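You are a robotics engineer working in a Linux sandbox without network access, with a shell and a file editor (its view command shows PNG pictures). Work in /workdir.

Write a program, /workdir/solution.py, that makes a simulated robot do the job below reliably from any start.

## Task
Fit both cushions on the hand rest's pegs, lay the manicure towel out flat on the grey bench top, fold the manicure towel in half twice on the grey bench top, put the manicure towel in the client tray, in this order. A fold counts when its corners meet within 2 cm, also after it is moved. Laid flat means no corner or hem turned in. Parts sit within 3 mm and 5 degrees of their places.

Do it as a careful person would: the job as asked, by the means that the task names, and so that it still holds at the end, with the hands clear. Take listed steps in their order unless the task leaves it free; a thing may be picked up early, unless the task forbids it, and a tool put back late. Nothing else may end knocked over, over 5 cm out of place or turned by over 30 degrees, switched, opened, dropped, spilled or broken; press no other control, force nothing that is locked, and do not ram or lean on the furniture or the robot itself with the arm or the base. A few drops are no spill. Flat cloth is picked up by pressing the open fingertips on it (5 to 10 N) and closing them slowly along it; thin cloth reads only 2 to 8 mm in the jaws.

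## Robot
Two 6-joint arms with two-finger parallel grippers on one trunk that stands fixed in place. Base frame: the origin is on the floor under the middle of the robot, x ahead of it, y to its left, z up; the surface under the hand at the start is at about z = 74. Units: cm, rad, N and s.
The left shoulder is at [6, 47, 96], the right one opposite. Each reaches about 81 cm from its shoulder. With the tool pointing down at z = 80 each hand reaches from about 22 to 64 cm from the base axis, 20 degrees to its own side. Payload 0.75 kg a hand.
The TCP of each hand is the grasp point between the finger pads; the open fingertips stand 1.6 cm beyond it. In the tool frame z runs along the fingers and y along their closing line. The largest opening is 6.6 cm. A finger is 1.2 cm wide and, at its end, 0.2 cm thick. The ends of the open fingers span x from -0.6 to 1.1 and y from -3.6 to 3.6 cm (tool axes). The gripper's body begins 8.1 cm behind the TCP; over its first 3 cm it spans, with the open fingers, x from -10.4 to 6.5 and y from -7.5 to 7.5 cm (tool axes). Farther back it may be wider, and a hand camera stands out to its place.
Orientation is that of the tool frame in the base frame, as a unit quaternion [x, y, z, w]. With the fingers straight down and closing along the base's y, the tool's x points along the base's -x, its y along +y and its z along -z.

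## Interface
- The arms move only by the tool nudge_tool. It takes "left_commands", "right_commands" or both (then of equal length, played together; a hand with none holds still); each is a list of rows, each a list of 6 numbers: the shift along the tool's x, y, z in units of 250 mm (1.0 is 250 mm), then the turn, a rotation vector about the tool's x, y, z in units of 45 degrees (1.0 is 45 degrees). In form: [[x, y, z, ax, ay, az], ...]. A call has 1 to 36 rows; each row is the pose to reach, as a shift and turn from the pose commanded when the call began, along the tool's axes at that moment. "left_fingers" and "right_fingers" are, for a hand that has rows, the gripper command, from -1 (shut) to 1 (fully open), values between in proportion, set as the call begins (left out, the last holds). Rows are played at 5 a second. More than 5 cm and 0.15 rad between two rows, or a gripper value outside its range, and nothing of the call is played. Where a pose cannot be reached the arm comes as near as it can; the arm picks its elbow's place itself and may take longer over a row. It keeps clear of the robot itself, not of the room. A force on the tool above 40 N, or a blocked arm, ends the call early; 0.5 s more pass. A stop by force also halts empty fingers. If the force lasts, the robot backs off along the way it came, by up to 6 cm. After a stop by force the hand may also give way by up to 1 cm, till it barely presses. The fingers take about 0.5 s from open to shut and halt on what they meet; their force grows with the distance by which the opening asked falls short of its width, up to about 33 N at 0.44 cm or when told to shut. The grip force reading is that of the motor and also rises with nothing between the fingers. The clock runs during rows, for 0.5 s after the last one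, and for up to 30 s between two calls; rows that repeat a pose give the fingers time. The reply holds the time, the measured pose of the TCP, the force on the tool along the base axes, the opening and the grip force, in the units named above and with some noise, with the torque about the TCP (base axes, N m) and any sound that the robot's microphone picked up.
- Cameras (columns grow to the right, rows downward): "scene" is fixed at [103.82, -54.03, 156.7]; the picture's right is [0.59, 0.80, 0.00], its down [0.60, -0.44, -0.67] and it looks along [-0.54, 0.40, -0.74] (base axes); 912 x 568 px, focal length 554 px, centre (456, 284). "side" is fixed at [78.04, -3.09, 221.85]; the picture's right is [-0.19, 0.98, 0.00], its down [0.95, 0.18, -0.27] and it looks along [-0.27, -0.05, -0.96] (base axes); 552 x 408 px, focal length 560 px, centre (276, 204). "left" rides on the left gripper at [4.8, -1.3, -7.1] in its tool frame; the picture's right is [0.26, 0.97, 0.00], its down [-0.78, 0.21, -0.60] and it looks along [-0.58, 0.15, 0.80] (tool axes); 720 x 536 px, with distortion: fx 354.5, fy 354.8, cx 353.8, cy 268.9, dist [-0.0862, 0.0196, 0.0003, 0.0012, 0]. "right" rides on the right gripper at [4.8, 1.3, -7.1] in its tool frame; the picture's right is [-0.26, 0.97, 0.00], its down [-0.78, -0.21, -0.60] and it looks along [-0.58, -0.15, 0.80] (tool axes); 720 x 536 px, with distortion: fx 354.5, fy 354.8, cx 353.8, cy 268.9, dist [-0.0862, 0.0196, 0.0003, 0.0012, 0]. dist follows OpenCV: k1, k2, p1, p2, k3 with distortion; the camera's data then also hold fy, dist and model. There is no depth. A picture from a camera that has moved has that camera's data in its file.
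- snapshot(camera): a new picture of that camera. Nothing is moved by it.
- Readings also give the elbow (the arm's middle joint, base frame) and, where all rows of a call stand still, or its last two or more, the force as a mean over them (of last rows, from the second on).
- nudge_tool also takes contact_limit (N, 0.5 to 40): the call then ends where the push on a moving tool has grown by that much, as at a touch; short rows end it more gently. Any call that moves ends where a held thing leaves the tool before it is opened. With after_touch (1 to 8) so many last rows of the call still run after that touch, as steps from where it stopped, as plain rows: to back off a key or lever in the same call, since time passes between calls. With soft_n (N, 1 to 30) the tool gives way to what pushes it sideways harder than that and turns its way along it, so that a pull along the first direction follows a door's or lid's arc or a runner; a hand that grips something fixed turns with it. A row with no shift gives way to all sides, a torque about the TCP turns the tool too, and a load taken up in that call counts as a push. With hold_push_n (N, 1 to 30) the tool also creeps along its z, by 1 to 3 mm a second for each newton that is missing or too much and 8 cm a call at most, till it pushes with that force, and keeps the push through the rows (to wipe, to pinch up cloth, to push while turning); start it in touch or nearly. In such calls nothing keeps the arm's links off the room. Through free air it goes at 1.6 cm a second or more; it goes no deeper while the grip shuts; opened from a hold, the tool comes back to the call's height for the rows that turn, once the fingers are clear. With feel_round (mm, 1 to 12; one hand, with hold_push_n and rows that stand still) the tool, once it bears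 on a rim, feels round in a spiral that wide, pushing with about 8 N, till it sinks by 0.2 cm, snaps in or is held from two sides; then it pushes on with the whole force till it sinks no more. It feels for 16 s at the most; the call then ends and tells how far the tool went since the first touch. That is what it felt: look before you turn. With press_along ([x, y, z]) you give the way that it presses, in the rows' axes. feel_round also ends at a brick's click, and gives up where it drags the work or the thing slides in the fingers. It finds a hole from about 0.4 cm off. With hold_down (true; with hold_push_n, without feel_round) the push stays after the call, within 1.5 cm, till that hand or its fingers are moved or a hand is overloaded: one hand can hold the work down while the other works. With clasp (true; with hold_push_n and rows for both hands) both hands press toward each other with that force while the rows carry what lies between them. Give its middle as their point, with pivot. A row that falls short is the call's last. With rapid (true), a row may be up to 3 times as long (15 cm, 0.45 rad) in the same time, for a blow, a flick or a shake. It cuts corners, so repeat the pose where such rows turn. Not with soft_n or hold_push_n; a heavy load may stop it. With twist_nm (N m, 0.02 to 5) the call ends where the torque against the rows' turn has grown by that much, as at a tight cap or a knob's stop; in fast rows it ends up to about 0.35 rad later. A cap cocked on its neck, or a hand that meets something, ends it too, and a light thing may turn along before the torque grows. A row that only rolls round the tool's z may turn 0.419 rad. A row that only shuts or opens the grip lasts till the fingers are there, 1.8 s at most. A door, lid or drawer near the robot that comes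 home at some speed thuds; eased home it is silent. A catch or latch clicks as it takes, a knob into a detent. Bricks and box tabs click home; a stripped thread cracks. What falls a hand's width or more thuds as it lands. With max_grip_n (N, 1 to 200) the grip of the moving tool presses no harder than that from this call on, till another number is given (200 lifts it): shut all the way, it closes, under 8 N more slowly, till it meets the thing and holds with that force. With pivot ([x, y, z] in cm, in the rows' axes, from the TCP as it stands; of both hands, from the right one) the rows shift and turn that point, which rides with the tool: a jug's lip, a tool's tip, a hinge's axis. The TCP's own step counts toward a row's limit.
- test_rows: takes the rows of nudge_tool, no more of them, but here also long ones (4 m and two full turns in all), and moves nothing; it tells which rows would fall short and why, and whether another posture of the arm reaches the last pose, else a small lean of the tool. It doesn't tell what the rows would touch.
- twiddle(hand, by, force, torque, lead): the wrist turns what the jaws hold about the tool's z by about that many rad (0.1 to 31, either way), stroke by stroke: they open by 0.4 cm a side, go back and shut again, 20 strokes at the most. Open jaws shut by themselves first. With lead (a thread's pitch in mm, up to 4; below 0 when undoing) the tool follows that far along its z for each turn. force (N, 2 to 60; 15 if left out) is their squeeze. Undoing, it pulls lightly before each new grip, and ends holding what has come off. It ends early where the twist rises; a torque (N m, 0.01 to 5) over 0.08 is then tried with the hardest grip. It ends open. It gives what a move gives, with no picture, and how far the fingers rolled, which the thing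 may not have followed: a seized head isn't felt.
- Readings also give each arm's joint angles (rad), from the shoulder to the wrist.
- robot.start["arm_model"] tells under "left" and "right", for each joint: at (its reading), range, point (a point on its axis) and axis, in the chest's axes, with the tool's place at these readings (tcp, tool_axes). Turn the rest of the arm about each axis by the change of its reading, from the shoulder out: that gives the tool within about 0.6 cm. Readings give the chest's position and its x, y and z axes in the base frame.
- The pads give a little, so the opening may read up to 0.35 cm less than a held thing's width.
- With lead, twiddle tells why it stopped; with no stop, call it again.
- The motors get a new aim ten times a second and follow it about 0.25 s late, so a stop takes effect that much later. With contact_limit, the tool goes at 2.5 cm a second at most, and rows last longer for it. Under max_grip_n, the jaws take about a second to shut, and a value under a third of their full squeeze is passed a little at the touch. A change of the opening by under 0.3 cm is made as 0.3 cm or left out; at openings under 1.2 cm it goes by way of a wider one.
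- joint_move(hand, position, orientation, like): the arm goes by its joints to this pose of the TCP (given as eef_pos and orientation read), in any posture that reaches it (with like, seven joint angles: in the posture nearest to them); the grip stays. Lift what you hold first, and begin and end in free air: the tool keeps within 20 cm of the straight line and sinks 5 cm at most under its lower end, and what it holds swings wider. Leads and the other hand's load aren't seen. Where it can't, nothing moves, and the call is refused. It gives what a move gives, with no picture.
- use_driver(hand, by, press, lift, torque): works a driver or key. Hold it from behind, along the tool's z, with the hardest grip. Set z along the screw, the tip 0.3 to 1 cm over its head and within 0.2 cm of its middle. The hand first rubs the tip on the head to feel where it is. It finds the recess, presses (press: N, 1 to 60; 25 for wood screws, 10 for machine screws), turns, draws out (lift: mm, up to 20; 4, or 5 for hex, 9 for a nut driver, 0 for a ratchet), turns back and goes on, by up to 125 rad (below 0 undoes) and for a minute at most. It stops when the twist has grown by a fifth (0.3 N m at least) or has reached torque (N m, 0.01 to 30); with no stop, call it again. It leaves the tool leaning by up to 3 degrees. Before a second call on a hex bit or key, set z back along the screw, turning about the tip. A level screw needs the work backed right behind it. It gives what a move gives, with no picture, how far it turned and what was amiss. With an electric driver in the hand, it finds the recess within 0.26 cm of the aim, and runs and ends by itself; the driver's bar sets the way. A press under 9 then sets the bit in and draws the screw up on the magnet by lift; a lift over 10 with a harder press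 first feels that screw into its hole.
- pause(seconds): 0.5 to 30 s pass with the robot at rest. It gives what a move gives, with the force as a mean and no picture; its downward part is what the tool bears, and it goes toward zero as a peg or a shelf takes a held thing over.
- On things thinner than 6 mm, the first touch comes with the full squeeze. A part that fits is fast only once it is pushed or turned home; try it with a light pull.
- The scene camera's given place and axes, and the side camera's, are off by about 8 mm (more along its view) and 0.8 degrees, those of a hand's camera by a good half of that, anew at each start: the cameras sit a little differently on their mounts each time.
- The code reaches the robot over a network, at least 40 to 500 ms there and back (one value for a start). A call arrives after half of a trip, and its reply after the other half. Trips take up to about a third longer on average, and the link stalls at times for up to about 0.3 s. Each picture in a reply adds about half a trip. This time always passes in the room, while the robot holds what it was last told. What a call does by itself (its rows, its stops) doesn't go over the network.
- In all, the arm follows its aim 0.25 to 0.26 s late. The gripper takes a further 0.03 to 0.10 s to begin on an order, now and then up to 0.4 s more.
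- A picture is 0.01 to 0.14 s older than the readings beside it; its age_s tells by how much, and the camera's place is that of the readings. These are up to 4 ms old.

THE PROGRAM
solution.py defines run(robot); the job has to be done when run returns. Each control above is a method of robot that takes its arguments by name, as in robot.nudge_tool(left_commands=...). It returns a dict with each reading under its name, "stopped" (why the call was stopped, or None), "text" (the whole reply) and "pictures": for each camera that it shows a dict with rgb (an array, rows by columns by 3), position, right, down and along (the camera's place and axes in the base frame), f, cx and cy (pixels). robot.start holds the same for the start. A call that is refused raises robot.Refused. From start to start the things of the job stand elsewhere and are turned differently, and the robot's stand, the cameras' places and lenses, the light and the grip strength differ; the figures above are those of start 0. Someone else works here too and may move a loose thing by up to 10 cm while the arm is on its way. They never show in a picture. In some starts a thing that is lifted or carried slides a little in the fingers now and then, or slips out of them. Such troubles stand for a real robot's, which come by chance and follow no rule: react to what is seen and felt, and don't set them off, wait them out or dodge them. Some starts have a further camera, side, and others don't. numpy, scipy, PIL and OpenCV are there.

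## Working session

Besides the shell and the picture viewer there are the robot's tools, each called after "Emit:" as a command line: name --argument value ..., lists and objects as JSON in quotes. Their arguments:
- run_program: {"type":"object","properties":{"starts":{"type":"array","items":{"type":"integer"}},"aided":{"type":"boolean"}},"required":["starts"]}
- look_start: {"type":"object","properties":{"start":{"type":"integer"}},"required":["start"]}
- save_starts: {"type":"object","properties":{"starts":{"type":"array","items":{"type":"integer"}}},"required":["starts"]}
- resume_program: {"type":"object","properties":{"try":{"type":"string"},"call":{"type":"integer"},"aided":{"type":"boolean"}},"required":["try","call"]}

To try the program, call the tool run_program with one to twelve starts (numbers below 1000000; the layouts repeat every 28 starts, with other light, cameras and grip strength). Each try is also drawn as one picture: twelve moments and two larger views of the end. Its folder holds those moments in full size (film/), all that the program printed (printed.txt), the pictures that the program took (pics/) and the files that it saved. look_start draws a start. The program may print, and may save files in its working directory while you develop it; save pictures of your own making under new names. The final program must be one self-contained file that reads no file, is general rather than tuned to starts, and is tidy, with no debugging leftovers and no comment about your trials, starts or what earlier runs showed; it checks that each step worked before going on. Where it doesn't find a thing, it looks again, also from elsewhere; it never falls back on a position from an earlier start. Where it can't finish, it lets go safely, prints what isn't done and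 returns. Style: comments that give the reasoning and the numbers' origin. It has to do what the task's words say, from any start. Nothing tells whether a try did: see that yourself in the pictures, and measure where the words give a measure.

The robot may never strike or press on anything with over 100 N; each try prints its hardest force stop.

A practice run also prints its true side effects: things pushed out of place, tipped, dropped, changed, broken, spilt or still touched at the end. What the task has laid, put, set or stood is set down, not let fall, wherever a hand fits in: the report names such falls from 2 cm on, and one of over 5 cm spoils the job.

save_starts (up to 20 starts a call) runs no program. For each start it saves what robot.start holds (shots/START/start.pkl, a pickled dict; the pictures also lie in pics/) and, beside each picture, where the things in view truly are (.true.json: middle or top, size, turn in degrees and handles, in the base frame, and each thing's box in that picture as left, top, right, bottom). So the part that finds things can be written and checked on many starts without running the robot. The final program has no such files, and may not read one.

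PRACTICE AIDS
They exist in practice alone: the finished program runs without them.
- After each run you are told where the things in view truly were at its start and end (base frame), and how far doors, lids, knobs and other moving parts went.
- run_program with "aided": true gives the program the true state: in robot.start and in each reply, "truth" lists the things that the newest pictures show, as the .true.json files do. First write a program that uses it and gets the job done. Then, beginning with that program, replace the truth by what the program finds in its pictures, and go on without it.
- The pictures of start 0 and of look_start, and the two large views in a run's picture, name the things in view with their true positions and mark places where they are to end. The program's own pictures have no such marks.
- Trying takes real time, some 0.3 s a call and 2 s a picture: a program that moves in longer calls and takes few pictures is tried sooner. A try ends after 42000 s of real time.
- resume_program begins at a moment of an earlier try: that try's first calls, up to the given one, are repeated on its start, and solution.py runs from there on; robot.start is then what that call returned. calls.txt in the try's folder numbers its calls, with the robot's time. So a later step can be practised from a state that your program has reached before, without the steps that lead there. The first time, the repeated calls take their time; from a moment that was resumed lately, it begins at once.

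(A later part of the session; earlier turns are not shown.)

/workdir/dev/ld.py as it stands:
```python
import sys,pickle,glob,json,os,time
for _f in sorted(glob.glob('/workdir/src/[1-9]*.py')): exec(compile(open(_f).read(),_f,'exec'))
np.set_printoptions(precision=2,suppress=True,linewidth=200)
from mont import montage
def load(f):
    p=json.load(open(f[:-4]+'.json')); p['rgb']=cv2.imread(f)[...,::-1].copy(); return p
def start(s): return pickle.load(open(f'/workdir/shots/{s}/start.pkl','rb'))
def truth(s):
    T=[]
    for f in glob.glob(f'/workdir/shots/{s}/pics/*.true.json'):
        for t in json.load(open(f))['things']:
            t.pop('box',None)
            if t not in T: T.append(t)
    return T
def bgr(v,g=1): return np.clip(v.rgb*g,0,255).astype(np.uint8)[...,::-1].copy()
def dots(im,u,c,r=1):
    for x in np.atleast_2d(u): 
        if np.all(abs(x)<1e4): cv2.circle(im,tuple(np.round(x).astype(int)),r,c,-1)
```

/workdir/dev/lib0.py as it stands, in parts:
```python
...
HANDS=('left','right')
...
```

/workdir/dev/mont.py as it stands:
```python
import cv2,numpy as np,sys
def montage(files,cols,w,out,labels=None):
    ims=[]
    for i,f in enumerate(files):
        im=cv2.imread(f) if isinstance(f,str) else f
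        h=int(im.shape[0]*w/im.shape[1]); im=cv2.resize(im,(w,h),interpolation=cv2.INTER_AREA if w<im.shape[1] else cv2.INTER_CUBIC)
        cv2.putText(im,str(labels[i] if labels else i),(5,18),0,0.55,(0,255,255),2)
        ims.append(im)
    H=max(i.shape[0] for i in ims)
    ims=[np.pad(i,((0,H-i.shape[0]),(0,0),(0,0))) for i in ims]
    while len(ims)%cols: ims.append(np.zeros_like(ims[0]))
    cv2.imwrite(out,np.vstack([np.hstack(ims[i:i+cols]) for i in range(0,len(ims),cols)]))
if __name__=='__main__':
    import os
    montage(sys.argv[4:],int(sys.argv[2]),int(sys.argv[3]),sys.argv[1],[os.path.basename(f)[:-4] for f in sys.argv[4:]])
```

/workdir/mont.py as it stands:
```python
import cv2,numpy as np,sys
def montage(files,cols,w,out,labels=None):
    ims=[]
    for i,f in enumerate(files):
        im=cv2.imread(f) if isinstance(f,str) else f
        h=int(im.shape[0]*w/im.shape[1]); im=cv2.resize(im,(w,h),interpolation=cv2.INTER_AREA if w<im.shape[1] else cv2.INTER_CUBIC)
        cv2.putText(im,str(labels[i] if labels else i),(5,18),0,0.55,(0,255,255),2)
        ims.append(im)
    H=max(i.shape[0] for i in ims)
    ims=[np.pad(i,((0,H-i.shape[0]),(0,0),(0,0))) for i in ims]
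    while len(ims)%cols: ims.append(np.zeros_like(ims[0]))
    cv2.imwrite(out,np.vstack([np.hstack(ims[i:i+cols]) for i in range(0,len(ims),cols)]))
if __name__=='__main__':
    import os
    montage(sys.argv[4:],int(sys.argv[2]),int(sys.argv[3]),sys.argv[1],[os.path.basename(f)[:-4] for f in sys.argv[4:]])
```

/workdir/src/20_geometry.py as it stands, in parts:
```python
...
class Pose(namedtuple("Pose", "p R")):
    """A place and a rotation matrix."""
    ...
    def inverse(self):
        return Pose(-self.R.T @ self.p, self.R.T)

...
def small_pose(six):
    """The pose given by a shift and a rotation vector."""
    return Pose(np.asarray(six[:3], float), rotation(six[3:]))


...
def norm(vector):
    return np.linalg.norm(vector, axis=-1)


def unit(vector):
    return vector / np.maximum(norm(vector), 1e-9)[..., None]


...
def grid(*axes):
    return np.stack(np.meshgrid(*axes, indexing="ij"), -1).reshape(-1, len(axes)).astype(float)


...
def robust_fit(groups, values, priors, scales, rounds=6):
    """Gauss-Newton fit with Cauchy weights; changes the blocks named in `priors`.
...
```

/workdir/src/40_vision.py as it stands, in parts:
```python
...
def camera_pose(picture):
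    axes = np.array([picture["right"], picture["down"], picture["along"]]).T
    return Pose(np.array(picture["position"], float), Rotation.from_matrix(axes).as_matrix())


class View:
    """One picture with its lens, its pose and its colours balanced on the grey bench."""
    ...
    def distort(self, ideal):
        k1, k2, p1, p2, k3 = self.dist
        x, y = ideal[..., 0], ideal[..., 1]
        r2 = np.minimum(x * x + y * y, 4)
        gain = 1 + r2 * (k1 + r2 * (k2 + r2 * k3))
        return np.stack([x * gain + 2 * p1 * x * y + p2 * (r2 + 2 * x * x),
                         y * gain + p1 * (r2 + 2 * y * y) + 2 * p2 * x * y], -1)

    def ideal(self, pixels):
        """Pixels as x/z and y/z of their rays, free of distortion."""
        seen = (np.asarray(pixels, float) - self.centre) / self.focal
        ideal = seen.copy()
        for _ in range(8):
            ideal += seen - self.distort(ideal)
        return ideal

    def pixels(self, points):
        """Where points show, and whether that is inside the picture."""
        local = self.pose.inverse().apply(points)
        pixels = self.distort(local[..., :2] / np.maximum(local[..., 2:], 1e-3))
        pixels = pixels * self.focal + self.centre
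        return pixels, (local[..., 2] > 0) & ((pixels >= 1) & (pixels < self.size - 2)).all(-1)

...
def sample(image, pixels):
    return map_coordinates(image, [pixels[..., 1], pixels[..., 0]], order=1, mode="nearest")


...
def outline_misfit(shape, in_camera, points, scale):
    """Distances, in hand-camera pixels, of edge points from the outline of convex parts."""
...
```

View /workdir/v/a.png

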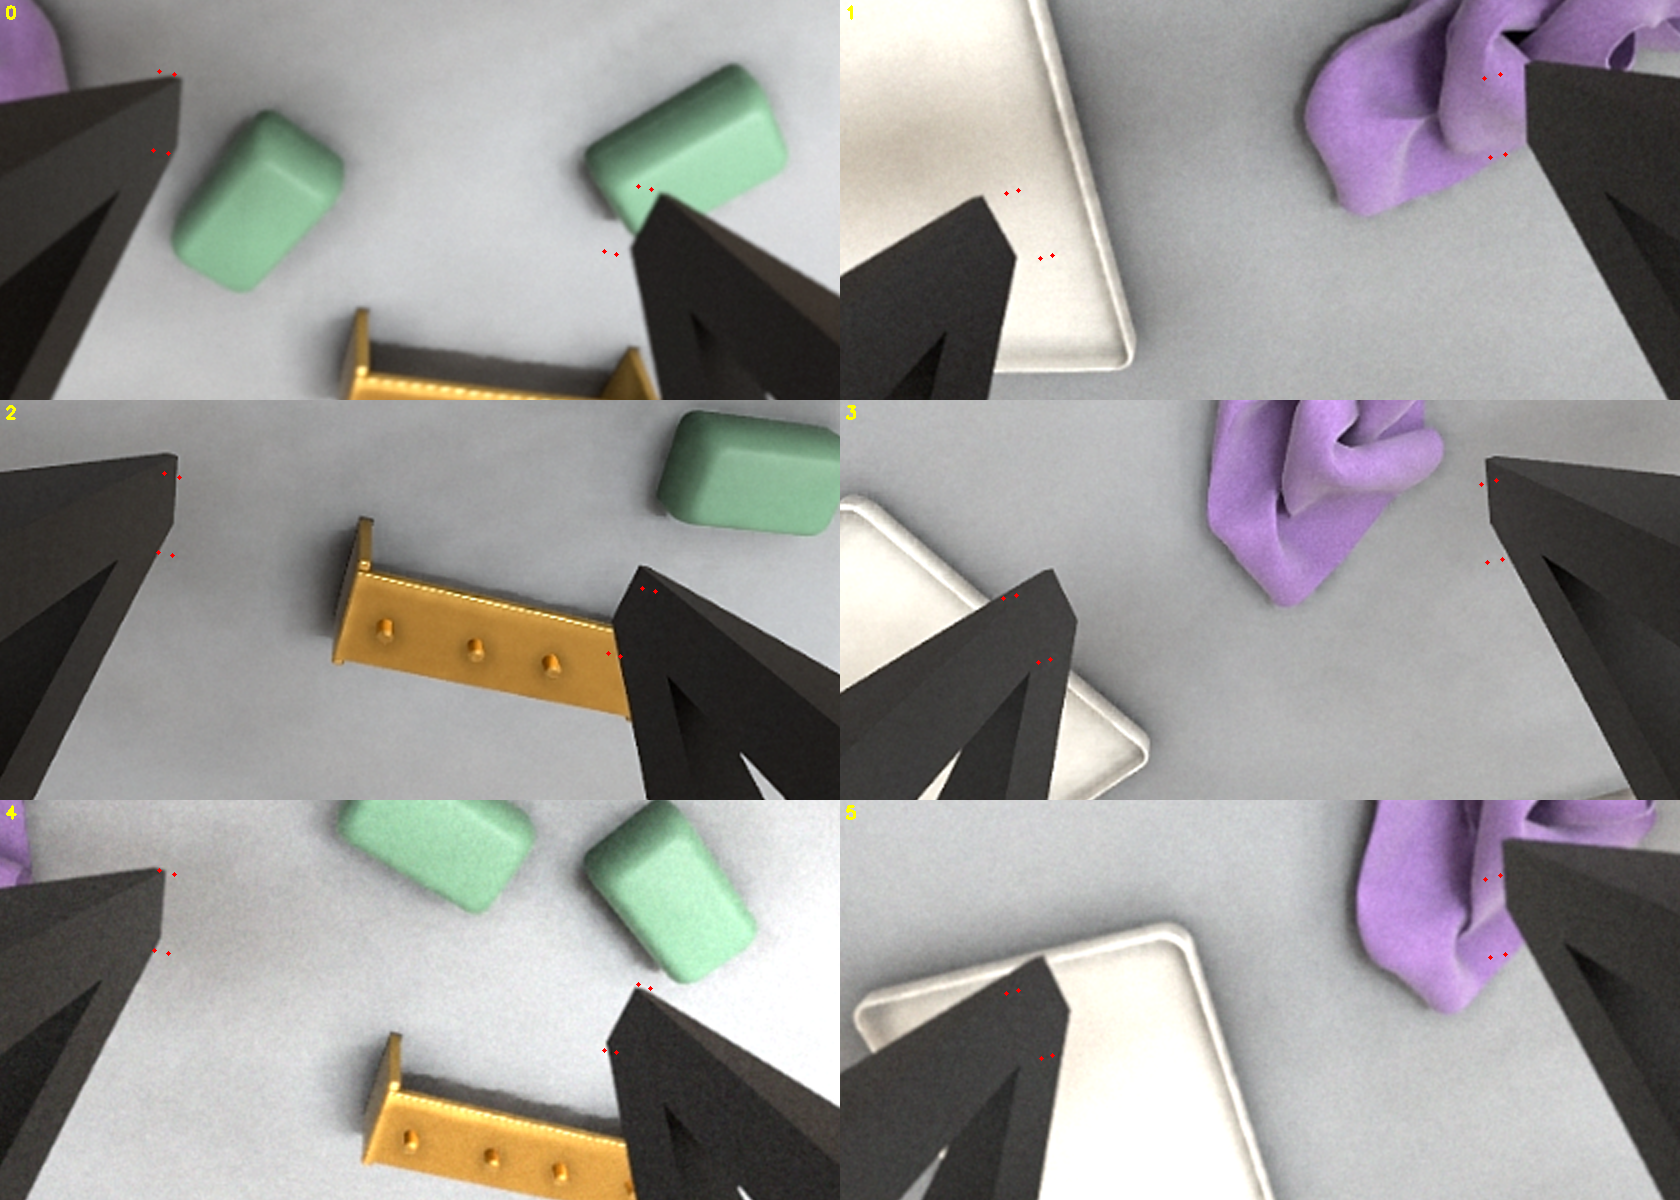

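```bash
cd /workdir; cat > dev/fing2.py <<'E'
from ld import *
np.set_printoptions(precision=3)
d=pickle.load(open('runs/005_start9/rec.pkl','rb'))
M=[]
for r in d['rec'][:12]:
    s=r['s']; rd=Pose(np.array(s['left_eef_pos']),Rotation.from_quat(s['left_orientation']).as_matrix())
    M.append((rd.inverse()@camera_pose(r['pic'])).p)
print('within run',np.mean(M,0),np.std(M,0))
def finger_points(v):
    cs=cv2.findContours((v.brightness<75).astype(np.uint8),cv2.RETR_EXTERNAL,cv2.CHAIN_APPROX_NONE)[0]
    tips=v.pixels(grid([0],[-3.3,3.3],[1.6]))[0]; out=[]
    for c in cs:
        if len(c)<300: continue
        p=gaussian_filter1d(c[:,0].astype(float),1.5,axis=0,mode='wrap')
        al=unit(np.roll(p,-2,0)-np.roll(p,2,0)); n=np.c_[-al[:,1],al[:,0]]
        st=np.arange(-5,5.1,.5); pr=sample(v.brightness,p[:,None]+st[:,None]*n[:,None]); mid=(st[1:]+st[:-1])/2
        g=np.maximum(np.diff(pr),0); g=np.maximum(g-.4*g.max(1,keepdims=True),0)
        p=p+((g*mid).sum(1)/(g.sum(1)+1e-9))[:,None]*n
        ok=(norm(p[:,None]-tips).min(1)<75)&(pr[:,-1]-pr[:,0]>30)
        out.append(p[ok])
    return v.ideal(np.concatenate(out)[::3])
def shape(g):
    a,t,z,b,c,dd,b2=g
    return [np.r_[grid([-a,a],[s*3.3,s*(3.3+t)],[z]),grid([-b2,b],[s*(3.3+c),s*(3.3+dd)],[-2])] for s in (-1,1)]
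vals={'g':np.array([.55,.2,1.6,1.2,0,1.2,1.2])}; pri={'g':(vals['g'].copy(),np.array([1,1,.001,1,1,1,1]))}; groups=[]; M={h:[] for h in HANDS}
for s in range(40):
    d=start(s)
    for h in HANDS:
        a=Arm(h,d); v=View(h,d['pictures'][h]); v.pose=a.mount; x=finger_points(v); n=f'{s}{h}'
        M[h].append(np.r_[a.mount.p,d['pictures'][h]['f']])
        vals[n]=np.zeros(6); pri[n]=(0,np.array([.25]*3+[.005]*3))
        groups.append(([n,'g'],lambda V,sc,n=n,x=x,m=a.mount:outline_misfit(shape(V['g']),(m@small_pose(V[n])).inverse(),x,5)))
for h in HANDS: print(h,np.mean(M[h],0),np.std(M[h],0))
robust_fit(groups,vals,pri,(15,4,1,.5),rounds=5)
print(vals['g']); X=np.array([vals[k] for k in vals if k!='g']); print(X.mean(0),X.std(0)); print(np.array([np.median(abs(f(vals,1))) for _,f in groups]).round(1))
E
time python3 dev/fing2.py
```

```text
within run [ 4.801 -1.275 -7.165] [0.035 0.027 0.02 ]
left [  4.801  -1.275  -7.173 354.5  ] [0.027 0.034 0.024 0.   ]
right [  4.802   1.274  -7.073 354.5  ] [0.046 0.039 0.043 0.   ]
[0.5   0.18  1.6   1.235 0.322 1.727 1.709]
[ 0.036  0.275  0.179 -0.001  0.     0.001] [0.271 0.247 0.428 0.002 0.002 0.005]
[ 0.1 14.2  0.1  0.1  0.2  0.2  0.1  0.1  0.2  0.1  0.3  0.9  0.1  3.1  0.1  0.1  3.4  0.4  0.1  0.1  0.2  0.1  0.1  0.1  0.1  0.1  0.2  0.2  0.1  0.2  0.3  0.1  0.1  7.   0.3  0.1  0.2  0.3  0.1
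  0.1  0.1  0.1  0.1  0.2  0.1  0.1  4.9  0.1  0.1  0.2  0.1  0.1  0.2  0.4  0.3  0.1  0.4  0.2  0.1  0.1  0.1  0.2  5.   0.1  0.2  0.1 12.6  0.4  0.2  5.6  0.1  0.1  0.3  5.6  0.1 11.   3.8  0.1
  0.1  1.9]
real	0m6.040s
user	0m5.999s
sys	0m0.220s
```

```bash
cd /workdir; sed -i 's/(15,4,1,.5),rounds=5/(60,20,6,2,.5),rounds=6/; s/.min(1)<75/.min(1)<95/' dev/fing2.py; cat >> dev/fing2.py <<'E'
print(X[::2].mean(0),X[1::2].mean(0)); print(np.sort(X[:,1]).round(2))
E
time python3 dev/fing2.py
```

```text
within run [ 4.801 -1.275 -7.165] [0.035 0.027 0.02 ]
left [  4.801  -1.275  -7.173 354.5  ] [0.027 0.034 0.024 0.   ]
right [  4.802   1.274  -7.073 354.5  ] [0.046 0.039 0.043 0.   ]
[0.499 0.183 1.6   1.239 0.328 1.713 1.723]
[ 0.033  0.271  0.193 -0.001  0.     0.001] [0.27  0.248 0.423 0.002 0.002 0.005]
[ 0.2 21.5  0.1  0.1  0.2  0.2  0.1  0.1  0.2  0.1  0.2  0.6  0.1  1.9  0.1  0.1  0.4  0.3  0.1  0.1  0.1  0.1  0.1  0.1  0.2  0.1  0.2  0.2  0.1  0.1  9.2  0.1  0.1  7.5  0.3  0.1  0.4  0.2  0.1
  0.1  0.2  0.1  0.2  0.2  0.1  0.2  4.9  0.1  0.1  0.3  0.1  0.1  0.4  0.5  0.3  0.1  6.8  0.2  0.2  0.1  0.2  0.4  5.8  0.1  0.2  0.1 12.   0.4  0.3 10.   0.1  0.1  0.3  6.   0.1 11.2  3.7  0.1
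  0.1  4.7]
[-0.048  0.177  0.208 -0.001  0.     0.   ] [ 0.114  0.364  0.179 -0.002  0.     0.002]
[-0.14 -0.14 -0.13 -0.11 -0.1  -0.1  -0.08 -0.07 -0.06 -0.05 -0.04 -0.01 -0.01  0.    0.04  0.05  0.05  0.06  0.06  0.06  0.08  0.09  0.1   0.11  0.11  0.13  0.14  0.14  0.15  0.15  0.16  0.17  0.19
  0.2   0.2   0.2   0.2   0.21  0.21  0.25  0.26  0.26  0.27  0.32  0.33  0.34  0.34  0.35  0.35  0.35  0.35  0.36  0.37  0.39  0.39  0.41  0.42  0.42  0.43  0.44  0.44  0.47  0.48  0.48  0.5   0.55
  0.55  0.57  0.58  0.58  0.58  0.59  0.59  0.61  0.63  0.64  0.69  0.8   0.84  0.85]
real	0m7.915s
user	0m7.963s
sys	0m0.172s
```

```bash
cd /workdir; cat >> dev/fing2.py <<'E'
ims=[]
for i in (1,13,30,33,46,55,0,2):
    s,h=i//2,HANDS[i%2]; d=start(s); a=Arm(h,d); v=View(h,d['pictures'][h]); v.pose=a.mount; x=finger_points(v)
    im=bgr(v,1.4); dots(im,v.distort(x)*v.focal+v.centre,(0,0,255)); v.pose=a.mount@small_pose(vals[f'{s}{h}']); print(i,vals[f'{s}{h}'])
    for P in shape(vals['g']): dots(im,v.pixels(P)[0],(0,255,0),2)
    ims.append(im[100:400,100:620])
montage(ims,4,480,'v/a.png')
E
python3 dev/fing2.py | tail -8
```

```text
1 [ 0.385  0.35   0.005 -0.001  0.002  0.003]
13 [ 0.098  0.445  0.511 -0.003  0.002 -0.009]
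30 [ 0.191  0.004 -0.247  0.001  0.001 -0.   ]
33 [ 0.548  0.387  0.271 -0.002  0.002  0.003]
46 [ 0.189  0.359  0.712 -0.002  0.001  0.003]
55 [ 0.041  0.417  0.787 -0.002 -0.001  0.003]
0 [-0.219 -0.074  0.355 -0.002 -0.002  0.002]
2 [ 0.005  0.373 -0.019 -0.002 -0.001  0.007]
```

View /workdir/v/a.png

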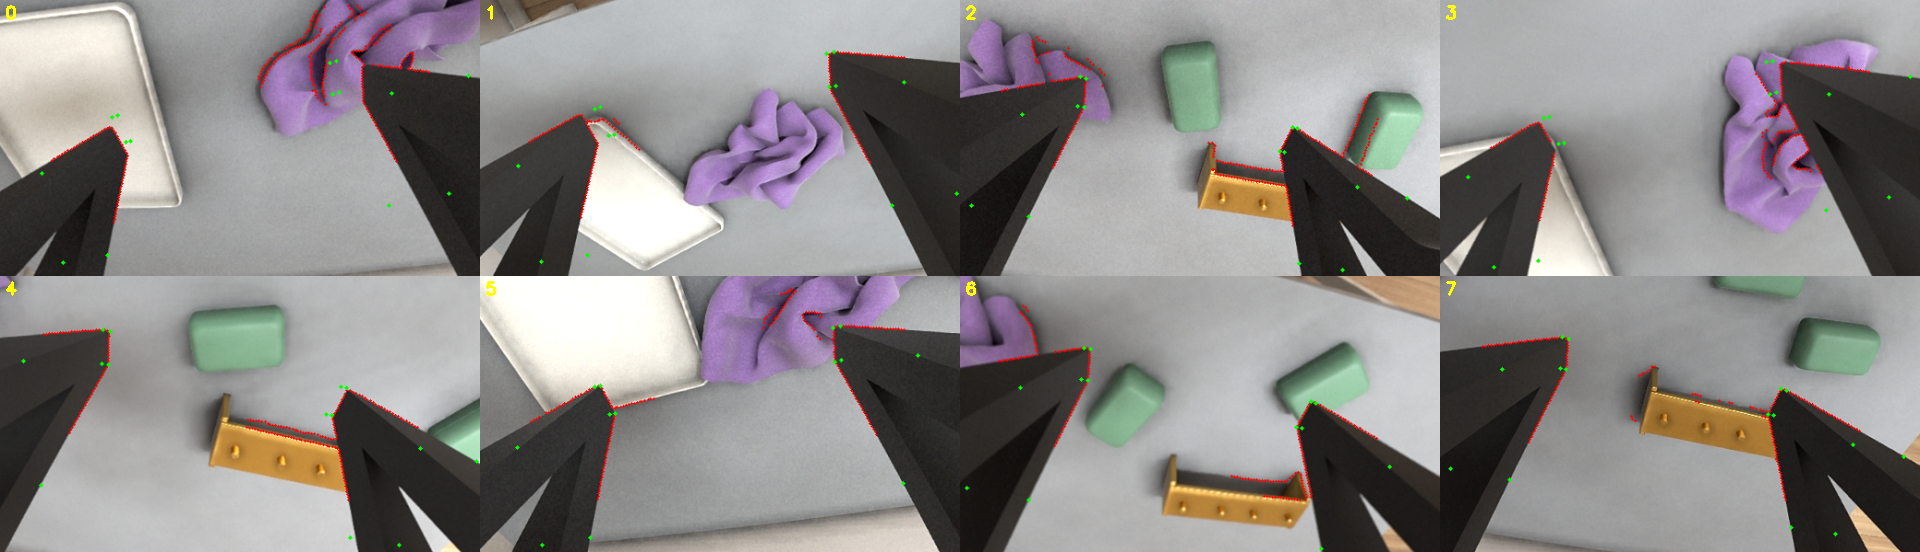

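```bash
cd /workdir; python3 - <<'E'
s=open('dev/fing2.py').read()
s=s[:s.index('ims=[]')]
s=s.replace("a,t,z,b,c,dd,b2=g","a,t,z,b,c,dd,b2,a2=g").replace("grid([-a,a]","grid([-a2,a]").replace("np.array([.55,.2,1.6,1.2,0,1.2,1.2])","np.array([.8,.18,1.6,1.55,.33,1.7,1.4,.2])").replace("np.array([1,1,.001,1,1,1,1])","np.array([1,1,1,1,1,1,1,1])")
s=s.replace("print(vals['g']); X","groups=[g for g in groups if np.median(abs(g[1](vals,1)))<.5]; pri={k:v for k,v in pri.items() if k=='g' or any(k in g[0] for g in groups)}; vals={k:vals[k] for k in pri}; robust_fit(groups,vals,pri,(1,.5),rounds=10)\nprint(len(groups),vals['g']); X")
open('dev/fing2.py','w').write(s)
E
python3 dev/fing2.py | head -8
```

```text
within run [ 4.801 -1.275 -7.165] [0.035 0.027 0.02 ]
left [  4.801  -1.275  -7.173 354.5  ] [0.027 0.034 0.024 0.   ]
right [  4.802   1.274  -7.073 354.5  ] [0.046 0.039 0.043 0.   ]
0 [0.8  0.18 1.6  1.55 0.33 1.7  1.4  0.2 ]
nan nan
[]
nan nan/workdir/dev/fing2.py:36: RuntimeWarning: Mean of empty slice.
  print(len(groups),vals['g']); X=np.array([vals[k] for k in vals if k!='g']); print(X.mean(0),X.std(0)); print(np.array([np.median(abs(f(vals,1))) for _,f in groups]).round(1))
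numpy/_core/_methods.py:144: RuntimeWarning: invalid value encountered in scalar divide
  ret = ret.dtype.type(ret / rcount)
numpy/_core/_methods.py:222: RuntimeWarning: Degrees of freedom <= 0 for slice
  ret = _var(a, axis=axis, dtype=dtype, out=out, ddof=ddof,
numpy/_core/_methods.py:180: RuntimeWarning: invalid value encountered in divide
  arrmean = um.true_divide(arrmean, div, out=arrmean,
numpy/_core/_methods.py:214: RuntimeWarning: invalid value encountered in scalar divide
  ret = ret.dtype.type(ret / rcount)
/workdir/dev/fing2.py:37: RuntimeWarning: Mean of empty slice.
  print(X[::2].mean(0),X[1::2].mean(0)); print(np.sort(X[:,1]).round(2))
Traceback (most recent call last):
  File "/workdir/dev/fing2.py", line 37, in <module>
    print(X[::2].mean(0),X[1::2].mean(0)); print(np.sort(X[:,1]).round(2))
                                                         ~^^^^^
IndexError: too many indices for array: array is 1-dimensional, but 2 were indexed
```

```bash
cd /workdir; sed -i "s/^robust_fit(groups,vals,pri,(60,20,6,2,.5),rounds=6)/robust_fit(groups,vals,{k:v for k,v in pri.items() if k!='g'},(20,6,2,.5),rounds=6)/" dev/fing2.py; python3 dev/fing2.py 2>&1| head -8 | cut -c1-250
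```

```text
within run [ 4.801 -1.275 -7.165] [0.035 0.027 0.02 ]
left [  4.801  -1.275  -7.173 354.5  ] [0.027 0.034 0.024 0.   ]
right [  4.802   1.274  -7.073 354.5  ] [0.046 0.039 0.043 0.   ]
65 [0.875 0.175 1.587 1.601 0.327 1.72  1.353 0.124]
[0.032 0.009 0.006 0.    0.    0.001] [0.259 0.244 0.422 0.002 0.002 0.005]
[0.2 0.1 0.1 0.2 0.2 0.1 0.1 0.2 0.1 0.2 0.3 0.2 0.1 0.1 0.4 0.3 0.1 0.1 0.1 0.1 0.1 0.1 0.2 0.1 0.2 0.2 0.1 0.1 0.1 0.1 0.4 0.1 0.4 0.2 0.1 0.1 0.2 0.1 0.2 0.2 0.1 0.2 0.1 0.1 0.1 0.3 0.1 0.1 0.5
 0.4 0.1 0.2 0.2 0.1 0.2 0.1 0.2 0.1 0.3 0.1 0.1 0.3 0.1 0.1 0.1]
[ 0.031 -0.02  -0.027  0.001  0.     0.001] [ 0.032  0.039  0.041 -0.001  0.     0.002]
```

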